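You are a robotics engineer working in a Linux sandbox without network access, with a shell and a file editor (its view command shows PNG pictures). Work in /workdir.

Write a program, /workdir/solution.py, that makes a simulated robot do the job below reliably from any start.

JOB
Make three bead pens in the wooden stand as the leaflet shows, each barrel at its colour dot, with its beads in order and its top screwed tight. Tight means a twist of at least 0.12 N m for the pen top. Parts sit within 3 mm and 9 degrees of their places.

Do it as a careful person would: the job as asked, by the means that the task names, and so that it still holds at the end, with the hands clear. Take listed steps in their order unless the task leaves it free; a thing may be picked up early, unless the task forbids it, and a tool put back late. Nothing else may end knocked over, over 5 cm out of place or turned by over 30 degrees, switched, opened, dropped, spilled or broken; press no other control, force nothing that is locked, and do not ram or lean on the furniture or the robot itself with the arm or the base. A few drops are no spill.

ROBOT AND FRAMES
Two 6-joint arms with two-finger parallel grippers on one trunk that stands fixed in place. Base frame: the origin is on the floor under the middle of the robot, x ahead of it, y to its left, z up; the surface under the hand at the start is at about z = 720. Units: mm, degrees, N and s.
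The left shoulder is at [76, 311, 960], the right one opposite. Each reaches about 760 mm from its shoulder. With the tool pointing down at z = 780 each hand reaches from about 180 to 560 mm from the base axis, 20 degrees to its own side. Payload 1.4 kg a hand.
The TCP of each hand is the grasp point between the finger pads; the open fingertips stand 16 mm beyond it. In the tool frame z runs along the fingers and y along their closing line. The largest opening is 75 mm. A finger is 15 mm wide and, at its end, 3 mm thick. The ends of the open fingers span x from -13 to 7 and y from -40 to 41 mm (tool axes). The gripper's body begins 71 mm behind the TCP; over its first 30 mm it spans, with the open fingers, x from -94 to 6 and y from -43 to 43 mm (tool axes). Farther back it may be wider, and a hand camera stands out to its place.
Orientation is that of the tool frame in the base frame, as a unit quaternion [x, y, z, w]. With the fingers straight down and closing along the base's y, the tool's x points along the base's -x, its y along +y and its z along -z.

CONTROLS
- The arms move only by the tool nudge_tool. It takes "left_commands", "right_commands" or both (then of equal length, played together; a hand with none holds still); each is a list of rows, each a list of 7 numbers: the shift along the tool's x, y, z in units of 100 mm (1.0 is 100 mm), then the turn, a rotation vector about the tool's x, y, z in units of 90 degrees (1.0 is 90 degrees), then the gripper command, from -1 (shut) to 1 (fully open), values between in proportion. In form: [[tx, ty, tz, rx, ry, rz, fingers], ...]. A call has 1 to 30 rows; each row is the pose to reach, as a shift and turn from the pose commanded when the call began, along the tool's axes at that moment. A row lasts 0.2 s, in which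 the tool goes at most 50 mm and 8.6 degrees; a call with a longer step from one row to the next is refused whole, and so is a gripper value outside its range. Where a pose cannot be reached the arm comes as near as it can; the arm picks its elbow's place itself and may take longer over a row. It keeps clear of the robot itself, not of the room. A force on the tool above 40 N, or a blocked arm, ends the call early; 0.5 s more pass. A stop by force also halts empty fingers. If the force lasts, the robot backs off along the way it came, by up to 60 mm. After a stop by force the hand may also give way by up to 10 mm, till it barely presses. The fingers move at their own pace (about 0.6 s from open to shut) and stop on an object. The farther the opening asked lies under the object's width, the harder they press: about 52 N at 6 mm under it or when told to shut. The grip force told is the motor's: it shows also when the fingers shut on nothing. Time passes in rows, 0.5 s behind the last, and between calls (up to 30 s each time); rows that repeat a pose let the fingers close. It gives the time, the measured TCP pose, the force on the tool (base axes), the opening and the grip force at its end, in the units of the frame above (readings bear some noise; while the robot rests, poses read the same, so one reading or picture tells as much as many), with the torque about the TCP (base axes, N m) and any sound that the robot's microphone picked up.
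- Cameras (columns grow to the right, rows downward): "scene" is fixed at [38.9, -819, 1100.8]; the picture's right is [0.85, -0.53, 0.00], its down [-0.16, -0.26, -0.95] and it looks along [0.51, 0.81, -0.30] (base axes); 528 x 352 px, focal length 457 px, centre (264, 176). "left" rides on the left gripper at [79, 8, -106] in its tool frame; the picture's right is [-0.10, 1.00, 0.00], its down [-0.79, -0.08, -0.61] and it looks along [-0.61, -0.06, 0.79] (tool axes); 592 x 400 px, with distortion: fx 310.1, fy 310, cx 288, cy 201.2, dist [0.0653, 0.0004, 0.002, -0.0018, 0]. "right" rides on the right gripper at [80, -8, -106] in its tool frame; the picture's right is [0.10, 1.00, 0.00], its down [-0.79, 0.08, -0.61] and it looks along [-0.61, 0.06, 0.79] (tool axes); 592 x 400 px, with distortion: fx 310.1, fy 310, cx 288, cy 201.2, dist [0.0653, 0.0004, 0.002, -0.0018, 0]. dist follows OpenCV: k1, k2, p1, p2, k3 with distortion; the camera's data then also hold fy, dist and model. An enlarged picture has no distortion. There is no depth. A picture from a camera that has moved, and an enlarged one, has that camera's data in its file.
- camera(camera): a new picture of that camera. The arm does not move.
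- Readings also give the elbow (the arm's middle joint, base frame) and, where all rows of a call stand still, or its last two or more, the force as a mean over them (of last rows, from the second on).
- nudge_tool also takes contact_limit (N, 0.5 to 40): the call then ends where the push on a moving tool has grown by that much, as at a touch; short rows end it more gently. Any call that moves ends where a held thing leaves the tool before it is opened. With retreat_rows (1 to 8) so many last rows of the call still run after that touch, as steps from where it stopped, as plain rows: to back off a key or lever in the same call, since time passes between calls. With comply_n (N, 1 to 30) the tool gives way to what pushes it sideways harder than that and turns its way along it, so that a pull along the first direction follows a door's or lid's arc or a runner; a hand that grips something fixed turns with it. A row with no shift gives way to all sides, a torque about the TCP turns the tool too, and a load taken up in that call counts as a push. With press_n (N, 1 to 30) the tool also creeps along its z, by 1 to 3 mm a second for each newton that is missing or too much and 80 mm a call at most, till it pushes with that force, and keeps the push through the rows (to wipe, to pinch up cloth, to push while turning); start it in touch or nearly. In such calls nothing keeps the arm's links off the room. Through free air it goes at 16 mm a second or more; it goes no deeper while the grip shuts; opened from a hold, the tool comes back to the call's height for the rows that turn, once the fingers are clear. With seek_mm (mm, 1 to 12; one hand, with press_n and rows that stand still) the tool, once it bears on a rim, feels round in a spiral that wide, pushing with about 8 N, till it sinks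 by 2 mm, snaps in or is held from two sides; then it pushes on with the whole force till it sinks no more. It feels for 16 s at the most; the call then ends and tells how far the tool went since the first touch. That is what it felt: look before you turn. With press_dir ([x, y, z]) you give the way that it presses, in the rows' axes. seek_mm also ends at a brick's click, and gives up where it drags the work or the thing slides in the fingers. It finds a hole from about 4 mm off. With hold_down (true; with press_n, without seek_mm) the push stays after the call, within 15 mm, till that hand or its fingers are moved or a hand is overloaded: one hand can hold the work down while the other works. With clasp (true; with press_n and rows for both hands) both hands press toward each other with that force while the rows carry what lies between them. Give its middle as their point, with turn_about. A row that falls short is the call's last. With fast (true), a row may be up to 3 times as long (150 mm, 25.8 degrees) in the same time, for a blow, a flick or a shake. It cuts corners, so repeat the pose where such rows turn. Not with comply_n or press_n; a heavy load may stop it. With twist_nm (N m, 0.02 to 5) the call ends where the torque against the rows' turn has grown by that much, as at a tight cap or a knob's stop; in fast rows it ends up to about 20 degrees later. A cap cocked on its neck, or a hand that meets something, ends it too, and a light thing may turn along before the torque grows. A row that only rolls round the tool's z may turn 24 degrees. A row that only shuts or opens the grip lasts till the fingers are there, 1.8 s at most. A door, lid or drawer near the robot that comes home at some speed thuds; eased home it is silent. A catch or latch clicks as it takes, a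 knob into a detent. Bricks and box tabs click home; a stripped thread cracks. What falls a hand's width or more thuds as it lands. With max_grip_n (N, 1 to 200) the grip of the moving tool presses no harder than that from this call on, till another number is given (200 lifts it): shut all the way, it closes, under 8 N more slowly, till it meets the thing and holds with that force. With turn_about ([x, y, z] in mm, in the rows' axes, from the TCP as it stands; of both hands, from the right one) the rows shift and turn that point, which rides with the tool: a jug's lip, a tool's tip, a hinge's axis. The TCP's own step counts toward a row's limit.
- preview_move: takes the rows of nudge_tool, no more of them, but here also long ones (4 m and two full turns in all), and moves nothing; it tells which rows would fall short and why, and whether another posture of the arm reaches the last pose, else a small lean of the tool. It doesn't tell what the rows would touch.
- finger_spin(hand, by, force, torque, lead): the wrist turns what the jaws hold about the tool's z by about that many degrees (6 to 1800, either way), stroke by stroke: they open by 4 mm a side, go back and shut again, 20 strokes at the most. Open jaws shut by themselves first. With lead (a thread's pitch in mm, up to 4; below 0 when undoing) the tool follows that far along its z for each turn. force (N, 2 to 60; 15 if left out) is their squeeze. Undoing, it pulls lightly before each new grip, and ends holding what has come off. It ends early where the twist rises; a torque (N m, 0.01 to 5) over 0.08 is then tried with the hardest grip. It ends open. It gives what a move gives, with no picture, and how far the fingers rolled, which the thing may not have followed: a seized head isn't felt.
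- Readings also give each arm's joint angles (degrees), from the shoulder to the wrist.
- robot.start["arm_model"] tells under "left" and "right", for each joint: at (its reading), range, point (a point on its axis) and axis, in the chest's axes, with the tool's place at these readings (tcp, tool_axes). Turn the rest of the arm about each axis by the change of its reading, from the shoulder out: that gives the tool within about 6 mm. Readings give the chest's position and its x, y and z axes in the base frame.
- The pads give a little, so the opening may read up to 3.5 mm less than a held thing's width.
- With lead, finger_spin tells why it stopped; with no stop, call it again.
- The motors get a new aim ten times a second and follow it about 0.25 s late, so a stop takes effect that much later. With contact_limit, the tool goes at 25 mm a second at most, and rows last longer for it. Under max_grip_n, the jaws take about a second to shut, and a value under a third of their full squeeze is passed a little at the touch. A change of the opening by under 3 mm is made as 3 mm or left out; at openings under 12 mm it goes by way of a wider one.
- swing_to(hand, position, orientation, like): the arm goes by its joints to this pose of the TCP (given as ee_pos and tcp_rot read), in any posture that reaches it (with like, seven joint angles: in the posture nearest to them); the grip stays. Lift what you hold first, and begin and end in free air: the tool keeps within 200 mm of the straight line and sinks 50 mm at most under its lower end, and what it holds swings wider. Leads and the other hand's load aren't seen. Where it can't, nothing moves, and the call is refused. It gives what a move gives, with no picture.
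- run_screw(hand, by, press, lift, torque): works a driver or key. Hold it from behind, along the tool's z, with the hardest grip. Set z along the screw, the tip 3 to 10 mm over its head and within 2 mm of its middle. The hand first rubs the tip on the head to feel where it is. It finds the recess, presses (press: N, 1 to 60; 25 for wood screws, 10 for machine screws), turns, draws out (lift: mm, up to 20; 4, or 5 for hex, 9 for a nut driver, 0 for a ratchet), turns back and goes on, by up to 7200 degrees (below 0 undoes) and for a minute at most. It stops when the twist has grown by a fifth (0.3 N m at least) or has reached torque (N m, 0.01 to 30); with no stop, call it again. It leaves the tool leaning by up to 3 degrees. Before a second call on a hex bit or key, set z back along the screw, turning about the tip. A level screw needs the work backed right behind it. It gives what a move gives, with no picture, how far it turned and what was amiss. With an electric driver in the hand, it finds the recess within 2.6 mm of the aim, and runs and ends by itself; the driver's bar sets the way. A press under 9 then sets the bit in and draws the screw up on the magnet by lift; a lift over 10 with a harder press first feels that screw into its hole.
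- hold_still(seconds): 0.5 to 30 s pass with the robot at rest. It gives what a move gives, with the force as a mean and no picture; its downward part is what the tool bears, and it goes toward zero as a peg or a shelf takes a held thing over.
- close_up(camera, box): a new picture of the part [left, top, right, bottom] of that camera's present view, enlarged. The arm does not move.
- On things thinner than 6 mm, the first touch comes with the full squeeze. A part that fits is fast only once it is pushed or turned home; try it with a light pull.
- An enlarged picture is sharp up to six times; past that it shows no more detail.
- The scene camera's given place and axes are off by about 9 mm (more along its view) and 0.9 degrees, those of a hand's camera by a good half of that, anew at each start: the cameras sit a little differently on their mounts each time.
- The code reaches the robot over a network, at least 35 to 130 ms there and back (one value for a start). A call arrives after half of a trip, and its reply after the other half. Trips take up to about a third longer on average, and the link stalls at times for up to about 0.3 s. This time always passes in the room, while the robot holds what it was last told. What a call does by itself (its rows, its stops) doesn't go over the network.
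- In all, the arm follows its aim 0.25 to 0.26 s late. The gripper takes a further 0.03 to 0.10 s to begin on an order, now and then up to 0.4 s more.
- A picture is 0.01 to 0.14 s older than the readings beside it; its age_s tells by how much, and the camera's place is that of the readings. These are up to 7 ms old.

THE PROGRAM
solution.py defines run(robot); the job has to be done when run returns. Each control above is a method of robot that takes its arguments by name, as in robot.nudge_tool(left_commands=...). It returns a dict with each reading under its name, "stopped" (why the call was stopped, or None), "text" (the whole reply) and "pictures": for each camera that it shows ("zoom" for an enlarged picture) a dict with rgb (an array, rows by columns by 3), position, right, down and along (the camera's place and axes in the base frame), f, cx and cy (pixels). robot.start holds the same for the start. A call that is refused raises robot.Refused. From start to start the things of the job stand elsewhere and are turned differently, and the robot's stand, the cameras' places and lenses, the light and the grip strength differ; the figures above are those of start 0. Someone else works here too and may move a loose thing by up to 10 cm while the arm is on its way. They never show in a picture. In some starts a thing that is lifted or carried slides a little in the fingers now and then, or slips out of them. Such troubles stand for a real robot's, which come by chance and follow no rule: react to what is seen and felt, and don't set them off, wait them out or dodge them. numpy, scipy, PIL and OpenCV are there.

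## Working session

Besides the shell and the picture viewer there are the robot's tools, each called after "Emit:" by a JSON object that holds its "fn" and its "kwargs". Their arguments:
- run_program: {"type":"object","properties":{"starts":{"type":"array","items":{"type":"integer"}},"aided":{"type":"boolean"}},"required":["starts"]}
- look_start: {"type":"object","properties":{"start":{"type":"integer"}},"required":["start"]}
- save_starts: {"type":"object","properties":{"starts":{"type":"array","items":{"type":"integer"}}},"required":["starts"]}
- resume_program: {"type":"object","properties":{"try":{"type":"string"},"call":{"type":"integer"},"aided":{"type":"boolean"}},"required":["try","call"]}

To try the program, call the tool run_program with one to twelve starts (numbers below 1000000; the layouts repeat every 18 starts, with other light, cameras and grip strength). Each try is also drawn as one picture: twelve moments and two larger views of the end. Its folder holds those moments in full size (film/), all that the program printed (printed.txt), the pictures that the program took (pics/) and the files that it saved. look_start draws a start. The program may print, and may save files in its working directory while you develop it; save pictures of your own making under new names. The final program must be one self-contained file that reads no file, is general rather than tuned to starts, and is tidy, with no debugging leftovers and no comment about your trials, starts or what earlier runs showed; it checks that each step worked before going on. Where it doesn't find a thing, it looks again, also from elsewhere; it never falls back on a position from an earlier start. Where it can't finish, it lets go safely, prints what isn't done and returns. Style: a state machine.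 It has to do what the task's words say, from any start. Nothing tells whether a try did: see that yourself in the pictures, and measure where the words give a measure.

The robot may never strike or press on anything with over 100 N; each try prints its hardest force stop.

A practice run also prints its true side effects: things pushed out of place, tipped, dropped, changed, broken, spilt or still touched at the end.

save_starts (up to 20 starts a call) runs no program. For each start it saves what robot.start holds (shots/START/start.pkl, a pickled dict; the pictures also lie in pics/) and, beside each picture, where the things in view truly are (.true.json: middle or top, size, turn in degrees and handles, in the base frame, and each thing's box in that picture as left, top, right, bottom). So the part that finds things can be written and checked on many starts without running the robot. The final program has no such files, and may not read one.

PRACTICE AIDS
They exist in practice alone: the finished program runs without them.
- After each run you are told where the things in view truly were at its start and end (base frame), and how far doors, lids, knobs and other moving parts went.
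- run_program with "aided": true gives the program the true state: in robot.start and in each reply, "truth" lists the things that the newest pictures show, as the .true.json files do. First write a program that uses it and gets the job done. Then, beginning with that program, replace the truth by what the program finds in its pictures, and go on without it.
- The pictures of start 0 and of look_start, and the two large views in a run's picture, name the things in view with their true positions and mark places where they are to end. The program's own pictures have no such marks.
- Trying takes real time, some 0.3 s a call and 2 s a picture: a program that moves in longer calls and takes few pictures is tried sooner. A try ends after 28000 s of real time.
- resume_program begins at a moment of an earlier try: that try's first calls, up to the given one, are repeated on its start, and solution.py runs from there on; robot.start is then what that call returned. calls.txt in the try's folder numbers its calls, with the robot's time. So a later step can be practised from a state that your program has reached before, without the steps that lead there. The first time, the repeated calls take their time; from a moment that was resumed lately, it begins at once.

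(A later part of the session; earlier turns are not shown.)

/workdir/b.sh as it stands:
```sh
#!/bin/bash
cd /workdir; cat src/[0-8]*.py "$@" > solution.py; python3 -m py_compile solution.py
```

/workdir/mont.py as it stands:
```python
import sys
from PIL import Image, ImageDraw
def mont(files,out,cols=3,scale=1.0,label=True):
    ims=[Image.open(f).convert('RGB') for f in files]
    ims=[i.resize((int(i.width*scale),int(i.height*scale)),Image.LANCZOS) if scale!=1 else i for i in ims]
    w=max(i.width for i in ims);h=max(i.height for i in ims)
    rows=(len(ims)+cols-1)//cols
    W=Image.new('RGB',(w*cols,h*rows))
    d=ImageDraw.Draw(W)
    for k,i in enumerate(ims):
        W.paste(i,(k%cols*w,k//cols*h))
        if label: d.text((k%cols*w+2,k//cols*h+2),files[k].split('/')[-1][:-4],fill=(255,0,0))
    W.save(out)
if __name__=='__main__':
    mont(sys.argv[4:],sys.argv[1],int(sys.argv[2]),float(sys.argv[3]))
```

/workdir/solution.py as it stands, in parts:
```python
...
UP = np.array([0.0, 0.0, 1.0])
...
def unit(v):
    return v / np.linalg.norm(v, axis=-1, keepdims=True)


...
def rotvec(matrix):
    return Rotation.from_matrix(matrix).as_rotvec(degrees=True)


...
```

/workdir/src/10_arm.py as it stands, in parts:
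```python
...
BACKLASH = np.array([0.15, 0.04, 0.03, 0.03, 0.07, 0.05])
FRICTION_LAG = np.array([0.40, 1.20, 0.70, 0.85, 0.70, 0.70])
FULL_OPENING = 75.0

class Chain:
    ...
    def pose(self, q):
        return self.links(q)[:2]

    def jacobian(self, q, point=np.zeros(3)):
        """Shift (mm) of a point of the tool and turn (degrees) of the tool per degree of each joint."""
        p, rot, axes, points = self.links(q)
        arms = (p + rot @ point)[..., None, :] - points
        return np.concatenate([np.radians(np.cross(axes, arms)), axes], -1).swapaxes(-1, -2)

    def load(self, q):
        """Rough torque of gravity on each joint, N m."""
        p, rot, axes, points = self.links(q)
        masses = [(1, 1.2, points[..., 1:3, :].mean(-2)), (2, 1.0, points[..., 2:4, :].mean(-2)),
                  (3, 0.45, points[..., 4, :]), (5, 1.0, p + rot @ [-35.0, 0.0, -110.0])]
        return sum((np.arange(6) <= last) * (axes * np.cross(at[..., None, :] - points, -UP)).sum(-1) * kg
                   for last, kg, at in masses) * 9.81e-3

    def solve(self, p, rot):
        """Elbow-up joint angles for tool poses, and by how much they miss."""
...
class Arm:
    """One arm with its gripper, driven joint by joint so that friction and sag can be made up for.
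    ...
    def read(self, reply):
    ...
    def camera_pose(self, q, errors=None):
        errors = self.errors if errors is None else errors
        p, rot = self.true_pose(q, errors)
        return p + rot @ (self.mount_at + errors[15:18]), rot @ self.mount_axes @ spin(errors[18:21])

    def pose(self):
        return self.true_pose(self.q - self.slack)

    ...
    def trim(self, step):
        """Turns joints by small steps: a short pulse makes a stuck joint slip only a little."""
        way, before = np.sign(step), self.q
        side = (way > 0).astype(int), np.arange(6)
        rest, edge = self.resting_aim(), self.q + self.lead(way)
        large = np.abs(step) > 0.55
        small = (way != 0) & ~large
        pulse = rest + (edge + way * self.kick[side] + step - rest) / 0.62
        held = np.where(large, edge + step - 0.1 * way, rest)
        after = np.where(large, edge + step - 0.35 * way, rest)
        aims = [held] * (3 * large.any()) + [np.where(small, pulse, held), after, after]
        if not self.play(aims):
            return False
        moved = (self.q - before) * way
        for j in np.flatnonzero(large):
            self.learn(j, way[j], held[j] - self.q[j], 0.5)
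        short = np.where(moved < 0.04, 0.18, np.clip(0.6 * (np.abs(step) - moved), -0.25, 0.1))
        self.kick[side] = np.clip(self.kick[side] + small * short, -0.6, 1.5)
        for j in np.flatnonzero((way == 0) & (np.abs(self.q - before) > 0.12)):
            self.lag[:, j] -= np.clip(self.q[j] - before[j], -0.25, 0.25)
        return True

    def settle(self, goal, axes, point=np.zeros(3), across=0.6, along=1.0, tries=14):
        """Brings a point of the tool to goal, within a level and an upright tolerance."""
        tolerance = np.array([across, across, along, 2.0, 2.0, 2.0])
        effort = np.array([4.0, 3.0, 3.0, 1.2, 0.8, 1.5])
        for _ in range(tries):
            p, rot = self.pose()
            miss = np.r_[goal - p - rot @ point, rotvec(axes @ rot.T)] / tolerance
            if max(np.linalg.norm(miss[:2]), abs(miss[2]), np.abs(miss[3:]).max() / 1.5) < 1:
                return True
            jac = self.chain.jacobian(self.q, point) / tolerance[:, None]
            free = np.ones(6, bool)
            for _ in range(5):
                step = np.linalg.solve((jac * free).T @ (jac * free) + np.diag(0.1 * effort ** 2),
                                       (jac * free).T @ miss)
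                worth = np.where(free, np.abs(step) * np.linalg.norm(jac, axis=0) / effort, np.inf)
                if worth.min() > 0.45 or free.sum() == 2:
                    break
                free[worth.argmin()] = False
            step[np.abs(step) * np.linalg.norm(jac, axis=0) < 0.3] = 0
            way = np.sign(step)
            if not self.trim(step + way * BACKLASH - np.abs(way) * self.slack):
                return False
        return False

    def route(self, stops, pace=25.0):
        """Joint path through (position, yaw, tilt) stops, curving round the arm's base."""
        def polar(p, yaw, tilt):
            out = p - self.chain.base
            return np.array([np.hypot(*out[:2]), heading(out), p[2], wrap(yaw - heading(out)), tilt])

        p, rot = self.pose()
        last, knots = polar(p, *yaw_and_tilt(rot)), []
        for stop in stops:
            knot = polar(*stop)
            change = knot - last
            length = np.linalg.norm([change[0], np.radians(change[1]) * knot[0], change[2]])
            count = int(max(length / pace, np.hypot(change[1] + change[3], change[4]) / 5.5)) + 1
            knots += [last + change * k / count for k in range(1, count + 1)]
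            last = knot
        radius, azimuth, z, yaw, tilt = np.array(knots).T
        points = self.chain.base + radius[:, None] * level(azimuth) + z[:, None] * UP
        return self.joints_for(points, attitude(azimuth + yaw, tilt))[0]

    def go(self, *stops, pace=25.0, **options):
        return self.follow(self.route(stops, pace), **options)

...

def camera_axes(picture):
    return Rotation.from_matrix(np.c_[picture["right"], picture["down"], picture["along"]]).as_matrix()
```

```bash
cd /workdir; python3 - <<'E'
import re
s=open('src/10_arm.py').read()
s=s.replace("""        large = np.abs(step) > 0.55
""","""        large = np.abs(step) > PULSE_LIMIT
""")
s=s.replace("after = np.where(large, edge + step - 0.35 * way, rest)","after = np.where(large, edge + step - 0.4 * way * FRICTION_LAG, rest + step / 2)")
s=s.replace("held = np.where(large, edge + step - 0.1 * way, rest)","held = np.where(large, edge + step - 0.08 * way * FRICTION_LAG, rest)")
s=s.replace("small * short, -0.6, 1.5)","small * short, -0.6, 0.8)")
s=s.replace("FULL_OPENING = 75.0","PULSE_LIMIT = np.array([0.0, 0.55, 0.45, 0.55, 0.55, 0.55])\nFULL_OPENING = 75.0")
a=s.index("    def settle("); b=s.index("    def route(")
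s=s[:a]+'''    def settle(self, goal, axes, point=np.zeros(3), way=UP, across=0.6, along=1.0, tries=14):
        """Brings a point of the tool to goal, within one tolerance along way and one across it."""
        scale = np.eye(6) / 2.5
        scale[:3, :3] = np.outer(way, way) / along + (np.eye(3) - np.outer(way, way)) / across
        effort = np.array([5.0, 2.5, 2.5, 0.8, 0.6, 1.0])
        least = np.array([0.25, 0.08, 0.12, 0.04, 0.04, 0.4])
        for _ in range(tries):
            p, rot = self.pose()
            miss = scale @ np.r_[goal - p - rot @ point, rotvec(axes @ rot.T)]
            rise = miss[:3] @ way
            if max(np.linalg.norm(miss[:3] - rise * way), abs(rise), np.abs(miss[3:]).max() / 1.3) < 1:
                return True
            jac = scale @ self.chain.jacobian(self.q, point)
            free = np.ones(6, bool)
            while True:
                step = np.linalg.solve((jac * free).T @ (jac * free) + np.diag(0.1 * effort ** 2),
                                       (jac * free).T @ miss)
                worth = np.where(free, np.abs(step) / least, np.inf)
                if worth.min() > 1 or free.sum() == 1:
                    break
                free[worth.argmin()] = False
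            if not self.trim(step + np.sign(step) * BACKLASH - free * self.slack):
                return False
        return False

'''+s[b:]
s=s.replace('''

def camera_axes(picture):''','''
    # ---- pictures

    def look(self, zoom=1.0, at=None, centre=None):
        """A picture without distortion, enlarged round a point of the room or a pixel of the full view."""
        half = self.frame_size / zoom / 2
        if at is not None:
            p, axes = self.camera_pose(self.q - self.slack)
            local = (at - p) @ axes
            centre = [self.lens["cx"], self.lens["cy"]] + self.lens["f"] * local[:2] / max(local[2], 1.0)
        centre = np.clip(half if centre is None else centre, half, self.frame_size - half)
        box = np.rint(np.r_[centre - half, centre + half]).astype(int).tolist()
        picture = self.robot.close_up(camera=self.side, box=box)["pictures"]["zoom"]
        return View(self, self.q - self.slack, picture)


def camera_axes(picture):''')
open('src/10_arm.py','w').write(s)
E
cat > src/20_view.py <<'E'

# ---------------------------------------------------------------- pictures

class View:
    """A picture of a hand camera, placed in the room by that arm's present calibration."""

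    def __init__(self, arm, q, picture):
        self.arm, self.q = arm, q
        self.rgb = np.asarray(picture["rgb"])
        self.f = picture["f"]
        self.centre = np.array([picture["cx"], picture["cy"]]) - 0.5
        self.size = np.array(self.rgb.shape[1::-1])
        self.place()

    def place(self):
        self.at, self.axes = self.arm.camera_pose(self.q)

    def project(self, points):
        local = (points - self.at) @ self.axes
        return self.centre + self.f * local[..., :2] / np.maximum(local[..., 2:], 1.0)

    def ray(self, pixels):
        flat = (np.asarray(pixels, float) - self.centre) / self.f
        return unit(np.concatenate([flat, np.ones_like(flat[..., :1])], -1) @ self.axes.T)

    def on_level(self, pixels, z):
        ray = self.ray(pixels)
        return self.at + ray * ((z - self.at[2]) / np.minimum(ray[..., 2:], -1e-3))

    def scale(self, point):
        """Pixels per mm at a point."""
        return self.f / np.maximum((point - self.at) @ self.axes[:, 2], 1.0)

    def inside(self, pixels, margin=0.0):
        return np.all((pixels >= margin) & (pixels <= self.size - 1 - margin), axis=-1)

E
cat > dev/hooks.py <<'E'
import pickle,time,os
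np.set_printoptions(precision=2,suppress=True,linewidth=160)
VIEWS=[]
_vi=View.__init__
def _vinit(self,arm,q,picture):
    _vi(self,arm,q,picture)
    VIEWS.append(dict(side=arm.side,q=q.copy(),errors=arm.errors.copy(),width=arm.width,pic={k:v for k,v in picture.items() if k!='rgb'},t=arm.reply['time_s'],tag=TAG[0]))
View.__init__=_vinit
TAG=['']
def save_log(robot,**more):
    pickle.dump(dict(views=VIEWS,start=robot.start,**more),open('log.pkl','wb'))
E
cat > dev/t_survey.py <<'E'
def run(robot):
    A={h:Arm(robot,h) for h in ('left','right')}
    for h,sg in (('left',1),('right',-1)):
        A[h].go((np.array([250,400*sg,950.]),0,0))
    for h,sg in (('left',1),('right',-1)):
        a=A[h]
        a.opening=75
        a.go((np.array([330,300*sg,900.]),0,0))
        TAG[0]='tips'; a.look(2.4,centre=np.array([288,170.]))
        a.opening=0
        for x,y,z,t in ((240,120,945,0),(310,120,965,15),(470,140,965,15),(480,400,965,15),(310,400,965,15),(240,400,945,0)):
            a.go((np.array([x,y*sg,z*1.]),0,t))
            TAG[0]='wide'; a.look()
            TAG[0]='tile'
            for cx in (172,412): a.look(2.4,centre=np.array([cx,0.]))
            print(h,a.in_step,a.pose()[0])
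    save_log(robot)
E
./b.sh dev/hooks.py dev/t_survey.py
cd dev; python3 - <<'E'
from devlib import *
L=pickle.load(open('../runs/008_start0/log.pkl','rb')); M=[]
for l in L:
    if l[0]=='pic':
        c=l[1]['pictures']['left']; p=np.array(l[2]['left_ee_pos']); R=Rot.from_quat(l[2]['left_tcp_rot']).as_matrix()
        M.append(np.r_[R.T@(c['position']-p),Rot.from_matrix(R.T@np.c_[c['right'],c['down'],c['along']]).as_rotvec(degrees=True)])
M=np.array(M); print(M.mean(0),M.std(0))
E
```

```text
[  79.95    7.4  -106.29  -28.41  -31.39   91.79] [0.23 0.23 0.18 0.05 0.07 0.04]
```

Emit:
{"fn": "run_program", "kwargs": {"starts": [0,2,3,5,9,13,15,16,17], "aided": true}}

```text
start 0: the program ran to its end; ended at 44 s after 56 calls; force stops 0; side effects: none; picture: runs/011_start0/film.png
truly, at the start (base frame, mm): pen barrel middle [595.0, -370.0, 796.0], turned -90.0 degrees; round bead middle [465.0, 195.0, 733.0], turned -90.0 degrees; faceted bead middle [428.0, -328.0, 733.0], turned 148.0 degrees; flat bead middle [405.0, 250.0, 730.0], turned -90.0 degrees; round bead middle [540.0, 159.0, 733.0], turned -65.0 degrees; pen barrel middle [595.0, -270.0, 796.0], turned -90.0 degrees; round bead middle [375.0, -276.0, 733.0], turned -122.0 degrees; flat bead middle [427.0, 107.0, 730.0], turned 34.0 degrees; round bead middle [575.0, 245.0, 733.0], turned -3.0 degrees; faceted bead middle [488.0, 84.0, 733.0], turned -115.0 degrees; pen barrel middle [595.0, -320.0, 796.0], turned -90.0 degrees; faceted bead middle [434.0, 198.0, 733.0], turned -176.0 degrees; round bead middle [525.0, 195.0, 733.0], turned -90.0 degrees; round bead middle [442.0, -445.0, 733.0], turned -83.0 degrees; flat bead middle [473.0, 233.0, 730.0], turned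 78.0 degrees; pen top middle [435.0, 0.0, 733.0], turned 177.0 degrees
truly, at the end (base frame, mm): pen barrel middle [595.0, -370.0, 796.0], turned -90.0 degrees; round bead middle [465.0, 195.0, 733.0], turned -90.0 degrees; faceted bead middle [428.0, -328.0, 733.0], turned 148.0 degrees; flat bead middle [405.0, 250.0, 730.0], turned -90.0 degrees; round bead middle [540.0, 159.0, 733.0], turned -65.0 degrees; pen barrel middle [595.0, -270.0, 796.0], turned -90.0 degrees; round bead middle [375.0, -276.0, 733.0], turned -122.0 degrees; flat bead middle [427.0, 107.0, 730.0], turned 34.0 degrees; faceted bead middle [488.0, 84.0, 733.0], turned -115.0 degrees; pen barrel middle [595.0, -320.0, 796.0], turned -90.0 degrees; faceted bead middle [434.0, 198.0, 733.0], turned -176.0 degrees; round bead middle [442.0, -445.0, 733.0], turned -83.0 degrees; flat bead middle [473.0, 233.0, 730.0], turned 78.0 degrees; pen top middle [435.0, 0.0, 733.0], turned 177.0 degrees; pen top middle [369.0, -68.0, 733.0], turned -173.0 degrees; pen top middle [342.0, -148.0, 727.0], turned 89.0 degrees
left True [238.32 120.55 945.96]
left True [308.74 119.9  961.17]
left True [469.89 143.25 965.86]
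left True [482.42 402.14 961.4 ]
left True [307.94 398.09 966.52]
left True [239.67 398.97 946.  ]
right True [ 238.51 -120.91  945.79]
right True [ 309.15 -120.63  962.27]
right True [ 468.5  -138.55  963.05]
right True [ 481.2  -400.03  961.12]
right True [ 309.18 -399.73  966.81]
right True [ 238.56 -400.51  946.49]

start 2: the program ran to its end; ended at 44 s after 56 calls; force stops 0; side effects: none; picture: runs/011_start2/film.png
truly, at the start (base frame, mm): pen barrel middle [495.0, -370.0, 796.0], turned -90.0 degrees; round bead middle [365.0, 195.0, 733.0], turned -90.0 degrees; faceted bead middle [239.0, -282.0, 728.0], turned -1.0 degrees; flat bead middle [307.0, 313.0, 730.0], turned 136.0 degrees; round bead middle [479.0, 130.0, 733.0], turned 74.0 degrees; pen barrel middle [495.0, -270.0, 796.0], turned -90.0 degrees; round bead middle [289.0, -215.0, 733.0], turned -54.0 degrees; flat bead middle [314.0, 98.0, 730.0], turned -4.0 degrees; round bead middle [465.0, 306.0, 733.0], turned 20.0 degrees; faceted bead middle [365.0, 140.0, 733.0], turned -90.0 degrees; pen barrel middle [495.0, -320.0, 796.0], turned -90.0 degrees; faceted bead middle [305.0, 195.0, 733.0], turned -90.0 degrees; round bead middle [403.0, 173.0, 733.0], turned -68.0 degrees; flat bead middle [342.0, 272.0, 730.0], turned -172.0 degrees; pen top middle [248.0, 78.0, 726.0], turned -85.0 degrees; pen top middle [301.0, -23.0, 733.0], turned 83.0 degrees
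truly, at the end (base frame, mm): pen barrel middle [495.0, -370.0, 796.0], turned -90.0 degrees; round bead middle [365.0, 195.0, 733.0], turned -90.0 degrees; faceted bead middle [239.0, -282.0, 728.0], turned -1.0 degrees; flat bead middle [307.0, 313.0, 730.0], turned 136.0 degrees; round bead middle [479.0, 130.0, 733.0], turned 74.0 degrees; pen barrel middle [495.0, -270.0, 796.0], turned -90.0 degrees; round bead middle [289.0, -215.0, 733.0], turned -54.0 degrees; flat bead middle [314.0, 98.0, 730.0], turned -4.0 degrees; round bead middle [465.0, 306.0, 733.0], turned 20.0 degrees; faceted bead middle [365.0, 140.0, 733.0], turned -90.0 degrees; pen barrel middle [495.0, -320.0, 796.0], turned -90.0 degrees; faceted bead middle [305.0, 195.0, 733.0], turned -90.0 degrees; round bead middle [403.0, 173.0, 733.0], turned -68.0 degrees; round bead middle [280.0, -389.0, 733.0], turned -126.0 degrees; flat bead middle [342.0, 272.0, 730.0], turned -172.0 degrees; pen top middle [248.0, 78.0, 726.0], turned -85.0 degrees
left True [240.28 120.9  947.15]
left True [308.84 119.66 961.57]
left True [470.22 139.53 965.16]
left True [480.22 400.65 960.77]
left True [311.32 399.91 970.4 ]
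left True [241.26 399.48 946.41]
right True [ 238.98 -121.51  947.16]
right True [ 310.79 -121.23  963.85]
right True [ 470.09 -140.67  963.54]
right True [ 481.34 -401.15  963.43]
right True [ 308.9  -397.56  966.31]
right True [ 238.99 -399.44  944.99]

start 3: the program ran to its end; ended at 43 s after 56 calls; force stops 0; side effects: none; picture: runs/011_start3/film.png
truly, at the start (base frame, mm): pen barrel middle [445.0, -370.0, 796.0], turned -90.0 degrees; round bead middle [317.0, 183.0, 733.0], turned -102.0 degrees; faceted bead middle [239.0, -265.0, 733.0], turned 99.0 degrees; flat bead middle [276.0, 286.0, 730.0], turned -169.0 degrees; round bead middle [427.0, 129.0, 733.0], turned 169.0 degrees; pen barrel middle [445.0, -270.0, 796.0], turned -90.0 degrees; flat bead middle [255.0, 140.0, 730.0], turned -90.0 degrees; round bead middle [416.0, 282.0, 733.0], turned 57.0 degrees; faceted bead middle [345.0, 99.0, 733.0], turned -44.0 degrees; pen barrel middle [445.0, -320.0, 796.0], turned -90.0 degrees; faceted bead middle [255.0, 195.0, 733.0], turned -90.0 degrees; round bead middle [410.0, 217.0, 733.0], turned -24.0 degrees; flat bead middle [315.0, 250.0, 730.0], turned -90.0 degrees; pen top middle [275.0, 39.0, 733.0], turned 169.0 degrees; pen top middle [214.0, -42.0, 733.0], turned 110.0 degrees; pen top middle [293.0, -171.0, 733.0], turned 78.0 degrees
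truly, at the end (base frame, mm): round bead middle [317.0, 183.0, 733.0], turned -102.0 degrees; faceted bead middle [239.0, -265.0, 733.0], turned 99.0 degrees; flat bead middle [276.0, 286.0, 730.0], turned -169.0 degrees; round bead middle [427.0, 129.0, 733.0], turned 169.0 degrees; pen barrel middle [445.0, -270.0, 796.0], turned -90.0 degrees; round bead middle [416.0, 282.0, 733.0], turned 57.0 degrees; faceted bead middle [345.0, 99.0, 733.0], turned -44.0 degrees; faceted bead middle [255.0, 195.0, 733.0], turned -90.0 degrees; round bead middle [410.0, 217.0, 733.0], turned -24.0 degrees; round bead middle [196.0, -408.0, 727.0], turned 106.0 degrees; flat bead middle [315.0, 250.0, 730.0], turned -90.0 degrees; pen top middle [275.0, 39.0, 733.0], turned 169.0 degrees; pen top middle [293.0, -171.0, 733.0], turned 78.0 degrees; project board middle [345.0, -50.0, 738.0], turned -90.0 degrees; pen stand middle [365.0, -50.0, 746.0], turned -90.0 degrees
left True [238.97 121.81 946.7 ]
left True [309.76 120.56 964.26]
left True [468.4  140.96 966.18]
left True [482.46 401.32 963.02]
left True [310.87 399.83 969.27]
left True [239.6  400.63 945.22]
right True [ 236.86 -119.05  944.88]
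right True [ 308.06 -118.86  963.36]
right True [ 468.43 -141.23  963.88]
right True [ 482.71 -402.72  960.69]
right True [ 308.28 -398.36  967.89]
right True [ 239.89 -398.74  941.99]

start 5: the program ran to its end; ended at 46 s after 56 calls; force stops 0; side effects: none; picture: runs/011_start5/film.png
truly, at the start (base frame, mm): pen barrel middle [495.0, -320.0, 796.0], turned -90.0 degrees; round bead middle [395.0, 225.0, 733.0], turned -137.0 degrees; faceted bead middle [300.0, -260.0, 733.0], turned -90.0 degrees; flat bead middle [309.0, 336.0, 730.0], turned -150.0 degrees; round bead middle [476.0, 155.0, 733.0], turned 60.0 degrees; pen barrel middle [495.0, -220.0, 796.0], turned -90.0 degrees; round bead middle [340.0, -229.0, 733.0], turned -105.0 degrees; flat bead middle [321.0, 197.0, 730.0], turned 115.0 degrees; round bead middle [455.0, 331.0, 733.0], turned 25.0 degrees; faceted bead middle [379.0, 163.0, 733.0], turned 18.0 degrees; pen barrel middle [495.0, -270.0, 796.0], turned -90.0 degrees; faceted bead middle [331.0, 266.0, 733.0], turned -50.0 degrees; round bead middle [455.0, 237.0, 733.0], turned -38.0 degrees; round bead middle [284.0, -296.0, 733.0], turned 145.0 degrees; flat bead middle [355.0, 319.0, 730.0], turned -136.0 degrees; pen top middle [247.0, 125.0, 727.0], turned -19.0 degrees
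truly, at the end (base frame, mm): pen barrel middle [495.0, -320.0, 796.0], turned -90.0 degrees; round bead middle [395.0, 225.0, 733.0], turned -137.0 degrees; faceted bead middle [300.0, -260.0, 733.0], turned -90.0 degrees; flat bead middle [309.0, 336.0, 730.0], turned -150.0 degrees; round bead middle [476.0, 155.0, 733.0], turned 60.0 degrees; pen barrel middle [495.0, -220.0, 796.0], turned -90.0 degrees; round bead middle [340.0, -229.0, 733.0], turned -105.0 degrees; flat bead middle [321.0, 197.0, 730.0], turned 115.0 degrees; round bead middle [455.0, 331.0, 733.0], turned 25.0 degrees; faceted bead middle [379.0, 163.0, 733.0], turned 18.0 degrees; pen barrel middle [495.0, -270.0, 796.0], turned -90.0 degrees; faceted bead middle [331.0, 266.0, 733.0], turned -50.0 degrees; round bead middle [455.0, 237.0, 733.0], turned -38.0 degrees; round bead middle [284.0, -296.0, 733.0], turned 145.0 degrees; flat bead middle [355.0, 319.0, 730.0], turned -136.0 degrees; pen top middle [264.0, -88.0, 733.0], turned 148.0 degrees
left True [236.95 122.41 944.58]
left True [309.55 119.08 961.55]
left True [468.5  141.55 965.37]
left True [481.28 400.73 960.72]
left True [308.88 398.85 967.12]
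left True [238.67 398.47 944.78]
right True [ 238.19 -121.42  946.77]
right True [ 310.55 -120.46  963.65]
right True [ 468.62 -140.44  964.19]
right True [ 480.12 -401.53  960.94]
right True [ 309.45 -400.2   966.  ]
right True [ 241.51 -399.82  945.68]

start 9: the program ran to its end; ended at 42 s after 56 calls; force stops 0; side effects: none; picture: runs/011_start9/film.png
truly, at the start (base frame, mm): pen barrel middle [595.0, -220.0, 796.0], turned -90.0 degrees; round bead middle [481.0, 344.0, 733.0], turned 167.0 degrees; faceted bead middle [426.0, -168.0, 733.0], turned 86.0 degrees; flat bead middle [411.0, 491.0, 730.0], turned -27.0 degrees; round bead middle [498.0, 242.0, 733.0], turned 30.0 degrees; pen barrel middle [595.0, -120.0, 796.0], turned -90.0 degrees; round bead middle [356.0, -65.0, 733.0], turned -65.0 degrees; flat bead middle [395.0, 304.0, 730.0], turned 134.0 degrees; round bead middle [498.0, 387.0, 733.0], turned -31.0 degrees; faceted bead middle [454.0, 302.0, 733.0], turned 103.0 degrees; pen barrel middle [595.0, -170.0, 796.0], turned -90.0 degrees; faceted bead middle [436.0, 351.0, 733.0], turned -176.0 degrees; round bead middle [564.0, 362.0, 733.0], turned -157.0 degrees; round bead middle [438.0, -265.0, 733.0], turned 70.0 degrees; flat bead middle [480.0, 424.0, 730.0], turned -81.0 degrees; pen top middle [346.0, 147.0, 726.0], turned -80.0 degrees
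truly, at the end (base frame, mm): pen barrel middle [595.0, -220.0, 796.0], turned -90.0 degrees; round bead middle [481.0, 344.0, 733.0], turned 167.0 degrees; faceted bead middle [426.0, -168.0, 733.0], turned 86.0 degrees; flat bead middle [411.0, 491.0, 730.0], turned -27.0 degrees; round bead middle [498.0, 242.0, 733.0], turned 30.0 degrees; pen barrel middle [595.0, -120.0, 796.0], turned -90.0 degrees; round bead middle [356.0, -65.0, 733.0], turned -65.0 degrees; flat bead middle [395.0, 304.0, 730.0], turned 134.0 degrees; round bead middle [498.0, 387.0, 733.0], turned -31.0 degrees; faceted bead middle [454.0, 302.0, 733.0], turned 103.0 degrees; pen barrel middle [595.0, -170.0, 796.0], turned -90.0 degrees; faceted bead middle [436.0, 351.0, 733.0], turned -176.0 degrees; round bead middle [564.0, 362.0, 733.0], turned -157.0 degrees; round bead middle [438.0, -265.0, 733.0], turned 70.0 degrees; flat bead middle [480.0, 424.0, 730.0], turned -81.0 degrees; pen top middle [346.0, 147.0, 726.0], turned -80.0 degrees
left True [238.68 122.19 945.05]
left True [309.95 120.64 963.45]
left True [469.59 140.24 965.35]
left True [482.11 401.42 962.89]
left True [309.43 398.94 969.56]
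left True [238.41 398.32 946.1 ]
right True [ 239.58 -122.62  945.68]
right True [ 311.04 -119.95  963.11]
right True [ 469.   -139.95  965.14]
right True [ 479.43 -402.63  961.34]
right True [ 310.62 -397.06  967.4 ]
right True [ 241.41 -400.21  947.02]

start 13: the program ran to its end; ended at 43 s after 56 calls; force stops 0; side effects: none; picture: runs/011_start13/film.png
truly, at the start (base frame, mm): pen barrel middle [445.0, -220.0, 796.0], turned -90.0 degrees; round bead middle [315.0, 345.0, 733.0], turned -90.0 degrees; faceted bead middle [293.0, -167.0, 733.0], turned -134.0 degrees; flat bead middle [262.0, 497.0, 730.0], turned -53.0 degrees; round bead middle [402.0, 292.0, 733.0], turned -3.0 degrees; pen barrel middle [445.0, -120.0, 796.0], turned -90.0 degrees; round bead middle [237.0, -54.0, 733.0], turned 17.0 degrees; flat bead middle [264.0, 280.0, 730.0], turned 17.0 degrees; round bead middle [406.0, 483.0, 733.0], turned -78.0 degrees; faceted bead middle [315.0, 290.0, 733.0], turned -90.0 degrees; pen barrel middle [445.0, -170.0, 796.0], turned -90.0 degrees; faceted bead middle [267.0, 326.0, 733.0], turned -66.0 degrees; round bead middle [375.0, 345.0, 733.0], turned -90.0 degrees; flat bead middle [344.0, 449.0, 730.0], turned -99.0 degrees; pen top middle [198.0, 186.0, 727.0], turned -88.0 degrees; pen top middle [292.0, 149.0, 733.0], turned -115.0 degrees
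truly, at the end (base frame, mm): pen barrel middle [445.0, -220.0, 796.0], turned -90.0 degrees; round bead middle [315.0, 345.0, 733.0], turned -90.0 degrees; faceted bead middle [293.0, -167.0, 733.0], turned -134.0 degrees; flat bead middle [262.0, 497.0, 730.0], turned -53.0 degrees; round bead middle [402.0, 292.0, 733.0], turned -3.0 degrees; pen barrel middle [445.0, -120.0, 796.0], turned -90.0 degrees; round bead middle [237.0, -54.0, 733.0], turned 17.0 degrees; flat bead middle [264.0, 280.0, 730.0], turned 17.0 degrees; round bead middle [406.0, 483.0, 733.0], turned -78.0 degrees; faceted bead middle [315.0, 290.0, 733.0], turned -90.0 degrees; pen barrel middle [445.0, -170.0, 796.0], turned -90.0 degrees; faceted bead middle [267.0, 326.0, 733.0], turned -66.0 degrees; round bead middle [375.0, 345.0, 733.0], turned -90.0 degrees; round bead middle [259.0, -280.0, 733.0], turned 137.0 degrees; flat bead middle [344.0, 449.0, 730.0], turned -99.0 degrees; pen top middle [198.0, 186.0, 727.0], turned -88.0 degrees
left True [240.65 121.82 943.07]
left True [310.04 119.97 963.22]
left True [468.37 138.57 963.36]
left True [482.43 402.22 963.69]
left True [309.19 398.85 969.8 ]
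left True [240.41 399.98 944.65]
right True [ 239.18 -122.03  945.26]
right True [ 309.95 -118.96  962.34]
right True [ 468.7  -142.23  963.68]
right True [ 481.76 -400.43  962.73]
right True [ 312.25 -398.8   968.86]
right True [ 240.57 -399.23  946.  ]

start 15: the program ran to its end; ended at 46 s after 56 calls; force stops 0; side effects: none; picture: runs/011_start15/film.png
truly, at the start (base frame, mm): pen barrel middle [645.0, -270.0, 796.0], turned -90.0 degrees; round bead middle [492.0, 311.0, 733.0], turned -36.0 degrees; faceted bead middle [452.0, -251.0, 733.0], turned -105.0 degrees; flat bead middle [456.0, 385.0, 730.0], turned -131.0 degrees; round bead middle [619.0, 206.0, 733.0], turned 37.0 degrees; pen barrel middle [645.0, -170.0, 796.0], turned -90.0 degrees; round bead middle [416.0, -194.0, 733.0], turned -42.0 degrees; flat bead middle [455.0, 240.0, 730.0], turned -90.0 degrees; round bead middle [623.0, 339.0, 733.0], turned 72.0 degrees; faceted bead middle [491.0, 266.0, 733.0], turned -67.0 degrees; pen barrel middle [645.0, -220.0, 796.0], turned -90.0 degrees; faceted bead middle [455.0, 295.0, 733.0], turned -90.0 degrees; round bead middle [565.0, 324.0, 733.0], turned 37.0 degrees; round bead middle [464.0, -361.0, 733.0], turned 148.0 degrees; flat bead middle [521.0, 369.0, 730.0], turned -139.0 degrees; pen top middle [421.0, 86.0, 733.0], turned 73.0 degrees
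truly, at the end (base frame, mm): pen barrel middle [645.0, -270.0, 796.0], turned -90.0 degrees; round bead middle [492.0, 311.0, 733.0], turned -36.0 degrees; faceted bead middle [452.0, -251.0, 733.0], turned -105.0 degrees; flat bead middle [456.0, 385.0, 730.0], turned -131.0 degrees; round bead middle [619.0, 206.0, 733.0], turned 37.0 degrees; pen barrel middle [645.0, -170.0, 796.0], turned -90.0 degrees; round bead middle [416.0, -194.0, 733.0], turned -42.0 degrees; flat bead middle [455.0, 240.0, 730.0], turned -90.0 degrees; round bead middle [623.0, 339.0, 733.0], turned 72.0 degrees; faceted bead middle [491.0, 266.0, 733.0], turned -67.0 degrees; pen barrel middle [645.0, -220.0, 796.0], turned -90.0 degrees; faceted bead middle [455.0, 295.0, 733.0], turned -90.0 degrees; round bead middle [565.0, 324.0, 733.0], turned 37.0 degrees; flat bead middle [521.0, 369.0, 730.0], turned -139.0 degrees; pen top middle [421.0, 86.0, 733.0], turned 73.0 degrees; pen top middle [469.0, 55.0, 733.0], turned -33.0 degrees
left True [238.39 122.47 946.44]
left True [308.45 121.02 962.27]
left True [470.01 140.74 965.25]
left True [481.9  400.52 963.42]
left True [309.84 398.64 967.56]
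left True [238.89 399.21 945.07]
right True [ 239.26 -121.25  946.99]
right True [ 309.36 -120.16  962.86]
right True [ 470.   -141.74  965.14]
right True [ 481.02 -400.34  961.11]
right True [ 311.59 -399.55  967.  ]
right True [ 241.95 -399.13  944.88]

start 16: the program ran to its end; ended at 46 s after 56 calls; force stops 0; side effects: none; picture: runs/011_start16/film.png
truly, at the start (base frame, mm): pen barrel middle [595.0, -420.0, 796.0], turned -90.0 degrees; round bead middle [465.0, 145.0, 733.0], turned -90.0 degrees; faceted bead middle [370.0, -363.0, 733.0], turned -42.0 degrees; flat bead middle [407.0, 255.0, 730.0], turned -121.0 degrees; round bead middle [485.0, 41.0, 733.0], turned -119.0 degrees; pen barrel middle [595.0, -320.0, 796.0], turned -90.0 degrees; round bead middle [445.0, -324.0, 733.0], turned -160.0 degrees; flat bead middle [392.0, 34.0, 730.0], turned -157.0 degrees; round bead middle [577.0, 176.0, 733.0], turned 75.0 degrees; faceted bead middle [465.0, 90.0, 733.0], turned -90.0 degrees; pen barrel middle [595.0, -370.0, 796.0], turned -90.0 degrees; faceted bead middle [424.0, 157.0, 733.0], turned -62.0 degrees; round bead middle [509.0, 110.0, 733.0], turned 155.0 degrees; round bead middle [444.0, -497.0, 733.0], turned -155.0 degrees; flat bead middle [465.0, 200.0, 730.0], turned -90.0 degrees; pen top middle [345.0, -73.0, 726.0], turned 106.0 degrees
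truly, at the end (base frame, mm): pen barrel middle [595.0, -420.0, 796.0], turned -90.0 degrees; round bead middle [465.0, 145.0, 733.0], turned -90.0 degrees; faceted bead middle [370.0, -363.0, 733.0], turned -42.0 degrees; flat bead middle [407.0, 255.0, 730.0], turned -121.0 degrees; round bead middle [485.0, 41.0, 733.0], turned -119.0 degrees; pen barrel middle [595.0, -320.0, 796.0], turned -90.0 degrees; flat bead middle [392.0, 34.0, 730.0], turned -157.0 degrees; round bead middle [577.0, 176.0, 733.0], turned 75.0 degrees; faceted bead middle [465.0, 90.0, 733.0], turned -90.0 degrees; pen barrel middle [595.0, -370.0, 796.0], turned -90.0 degrees; faceted bead middle [424.0, 157.0, 733.0], turned -62.0 degrees; round bead middle [509.0, 110.0, 733.0], turned 155.0 degrees; round bead middle [444.0, -497.0, 733.0], turned -155.0 degrees; flat bead middle [465.0, 200.0, 730.0], turned -90.0 degrees; pen top middle [345.0, -73.0, 726.0], turned 106.0 degrees; pen top middle [383.0, -121.0, 733.0], turned -133.0 degrees
left True [238.47 121.78 946.69]
left True [309.14 119.85 962.42]
left True [470.2  139.24 965.24]
left True [480.3  402.72 960.83]
left True [311.08 400.41 968.56]
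left True [240.29 399.15 944.31]
right True [ 239.07 -121.4   946.32]
right True [ 308.29 -118.45  963.33]
right True [ 471.01 -139.85  965.22]
right True [ 482.5  -401.23  960.2 ]
right True [ 307.57 -397.15  967.61]
right True [ 240.58 -398.78  944.18]

start 17: the program ran to its end; ended at 44 s after 56 calls; force stops 0; side effects: none; picture: runs/011_start17/film.png
truly, at the start (base frame, mm): pen barrel middle [545.0, -270.0, 796.0], turned -90.0 degrees; round bead middle [432.0, 318.0, 733.0], turned -4.0 degrees; faceted bead middle [397.0, -234.0, 733.0], turned -26.0 degrees; flat bead middle [350.0, 399.0, 730.0], turned 3.0 degrees; round bead middle [515.0, 217.0, 733.0], turned 36.0 degrees; pen barrel middle [545.0, -170.0, 796.0], turned -90.0 degrees; round bead middle [311.0, -174.0, 733.0], turned -72.0 degrees; flat bead middle [389.0, 197.0, 730.0], turned -59.0 degrees; round bead middle [467.0, 383.0, 733.0], turned 92.0 degrees; faceted bead middle [434.0, 225.0, 733.0], turned -81.0 degrees; pen barrel middle [545.0, -220.0, 796.0], turned -90.0 degrees; faceted bead middle [355.0, 295.0, 733.0], turned -90.0 degrees; round bead middle [518.0, 280.0, 733.0], turned 5.0 degrees; round bead middle [309.0, -266.0, 733.0], turned 143.0 degrees; flat bead middle [415.0, 350.0, 730.0], turned -90.0 degrees; pen top middle [294.0, 81.0, 727.0], turned 100.0 degrees
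truly, at the end (base frame, mm): pen barrel middle [545.0, -270.0, 796.0], turned -90.0 degrees; round bead middle [432.0, 318.0, 733.0], turned -4.0 degrees; faceted bead middle [397.0, -234.0, 733.0], turned -26.0 degrees; flat bead middle [350.0, 399.0, 730.0], turned 3.0 degrees; round bead middle [515.0, 217.0, 733.0], turned 36.0 degrees; pen barrel middle [545.0, -170.0, 796.0], turned -90.0 degrees; round bead middle [311.0, -174.0, 733.0], turned -72.0 degrees; flat bead middle [389.0, 197.0, 730.0], turned -59.0 degrees; round bead middle [467.0, 383.0, 733.0], turned 92.0 degrees; faceted bead middle [434.0, 225.0, 733.0], turned -81.0 degrees; pen barrel middle [545.0, -220.0, 796.0], turned -90.0 degrees; faceted bead middle [355.0, 295.0, 733.0], turned -90.0 degrees; round bead middle [518.0, 280.0, 733.0], turned 5.0 degrees; round bead middle [309.0, -266.0, 733.0], turned 143.0 degrees; flat bead middle [415.0, 350.0, 730.0], turned -90.0 degrees; pen top middle [294.0, 81.0, 727.0], turned 100.0 degrees
left True [237.52 120.13 945.17]
left True [311.03 120.24 962.14]
left True [467.49 140.87 963.39]
left True [482.32 400.32 962.69]
left True [306.94 396.88 966.42]
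left True [239.59 397.15 946.06]
right True [ 240.06 -122.21  944.85]
right True [ 310.47 -121.15  964.62]
right True [ 468.78 -140.73  964.07]
right True [ 483.45 -403.03  962.9 ]
right True [ 309.95 -398.85  965.66]
right True [ 238.98 -399.34  945.63]
```

```bash
cd /workdir && ls && cat b.sh && wc -l src/* dev/* && cat src/00_head.py src/20_view.py
```

```text
__pycache__
b.sh
dev
mont.py
pics
runs
shots
solution.py
src
start0
#!/bin/bash
cd /workdir; cat src/[0-8]*.py "$@" > solution.py; python3 -m py_compile solution.py
    63 src/00_head.py
   313 src/10_arm.py
    36 src/20_view.py
    32 dev/an1.py
    42 dev/an2.py
    33 dev/arm0.py
   159 dev/cal.pkl
    61 dev/devlib.py
    16 dev/e1.py
    11 dev/hooks.py
    26 dev/kin.py
    35 dev/lib0.py
    21 dev/t_motion.py
    17 dev/t_survey.py
   865 total
"""Makes three bead pens in the wooden stand, in the order of the leaflet.

Units are mm and degrees, in the robot's base frame.
"""
import itertools
from dataclasses import dataclass, field

import cv2
import numpy as np
from scipy import ndimage, sparse
from scipy.optimize import least_squares
from scipy.spatial.transform import Rotation

UP = np.array([0.0, 0.0, 1.0])


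class Trouble(Exception):
    """A step did not work; the state machine decides what follows."""


def unit(v):
    return v / np.linalg.norm(v, axis=-1, keepdims=True)


def wrap(angle, period=360.0):
    return (angle + period / 2) % period - period / 2


def heading(v):
    return np.degrees(np.arctan2(v[..., 1], v[..., 0]))


def level(angle):
    """The level unit vector with this heading."""
    a = np.radians(angle)
    return np.stack([np.cos(a), np.sin(a), np.zeros_like(a)], axis=-1)


def turn(axis, angle):
    """Rotation matrices about one unit axis, for one angle or many."""
    x, y, z = axis
    cross = np.array([[0, -z, y], [z, 0, -x], [-y, x, 0]])
    a = np.radians(np.asarray(angle, float))[..., None, None]
    return np.eye(3) + np.sin(a) * cross + (1 - np.cos(a)) * (cross @ cross)


def spin(rotvec):
    return Rotation.from_rotvec(rotvec, degrees=True).as_matrix()


def rotvec(matrix):
    return Rotation.from_matrix(matrix).as_rotvec(degrees=True)


def attitude(yaw, tilt):
    """Tool axes with level jaws and the fingers leaning from straight down toward the heading yaw."""
    return turn(UP, yaw) @ turn((0, -1, 0), tilt) @ np.diag([-1.0, 1.0, -1.0])


def yaw_and_tilt(axes):
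    yaw = heading(axes[:, 1]) - 90
    return wrap(yaw), np.degrees(np.arctan2(axes[:, 2] @ level(yaw), -axes[2, 2]))


# ---------------------------------------------------------------- pictures

class View:
    """A picture of a hand camera, placed in the room by that arm's present calibration."""

    def __init__(self, arm, q, picture):
        self.arm, self.q = arm, q
        self.rgb = np.asarray(picture["rgb"])
        self.f = picture["f"]
        self.centre = np.array([picture["cx"], picture["cy"]]) - 0.5
        self.size = np.array(self.rgb.shape[1::-1])
        self.place()

    def place(self):
        self.at, self.axes = self.arm.camera_pose(self.q)

    def project(self, points):
        local = (points - self.at) @ self.axes
        return self.centre + self.f * local[..., :2] / np.maximum(local[..., 2:], 1.0)

    def ray(self, pixels):
        flat = (np.asarray(pixels, float) - self.centre) / self.f
        return unit(np.concatenate([flat, np.ones_like(flat[..., :1])], -1) @ self.axes.T)

    def on_level(self, pixels, z):
        ray = self.ray(pixels)
        return self.at + ray * ((z - self.at[2]) / np.minimum(ray[..., 2:], -1e-3))

    def scale(self, point):
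        """Pixels per mm at a point."""
        return self.f / np.maximum((point - self.at) @ self.axes[:, 2], 1.0)

    def inside(self, pixels, margin=0.0):
        return np.all((pixels >= margin) & (pixels <= self.size - 1 - margin), axis=-1)
```

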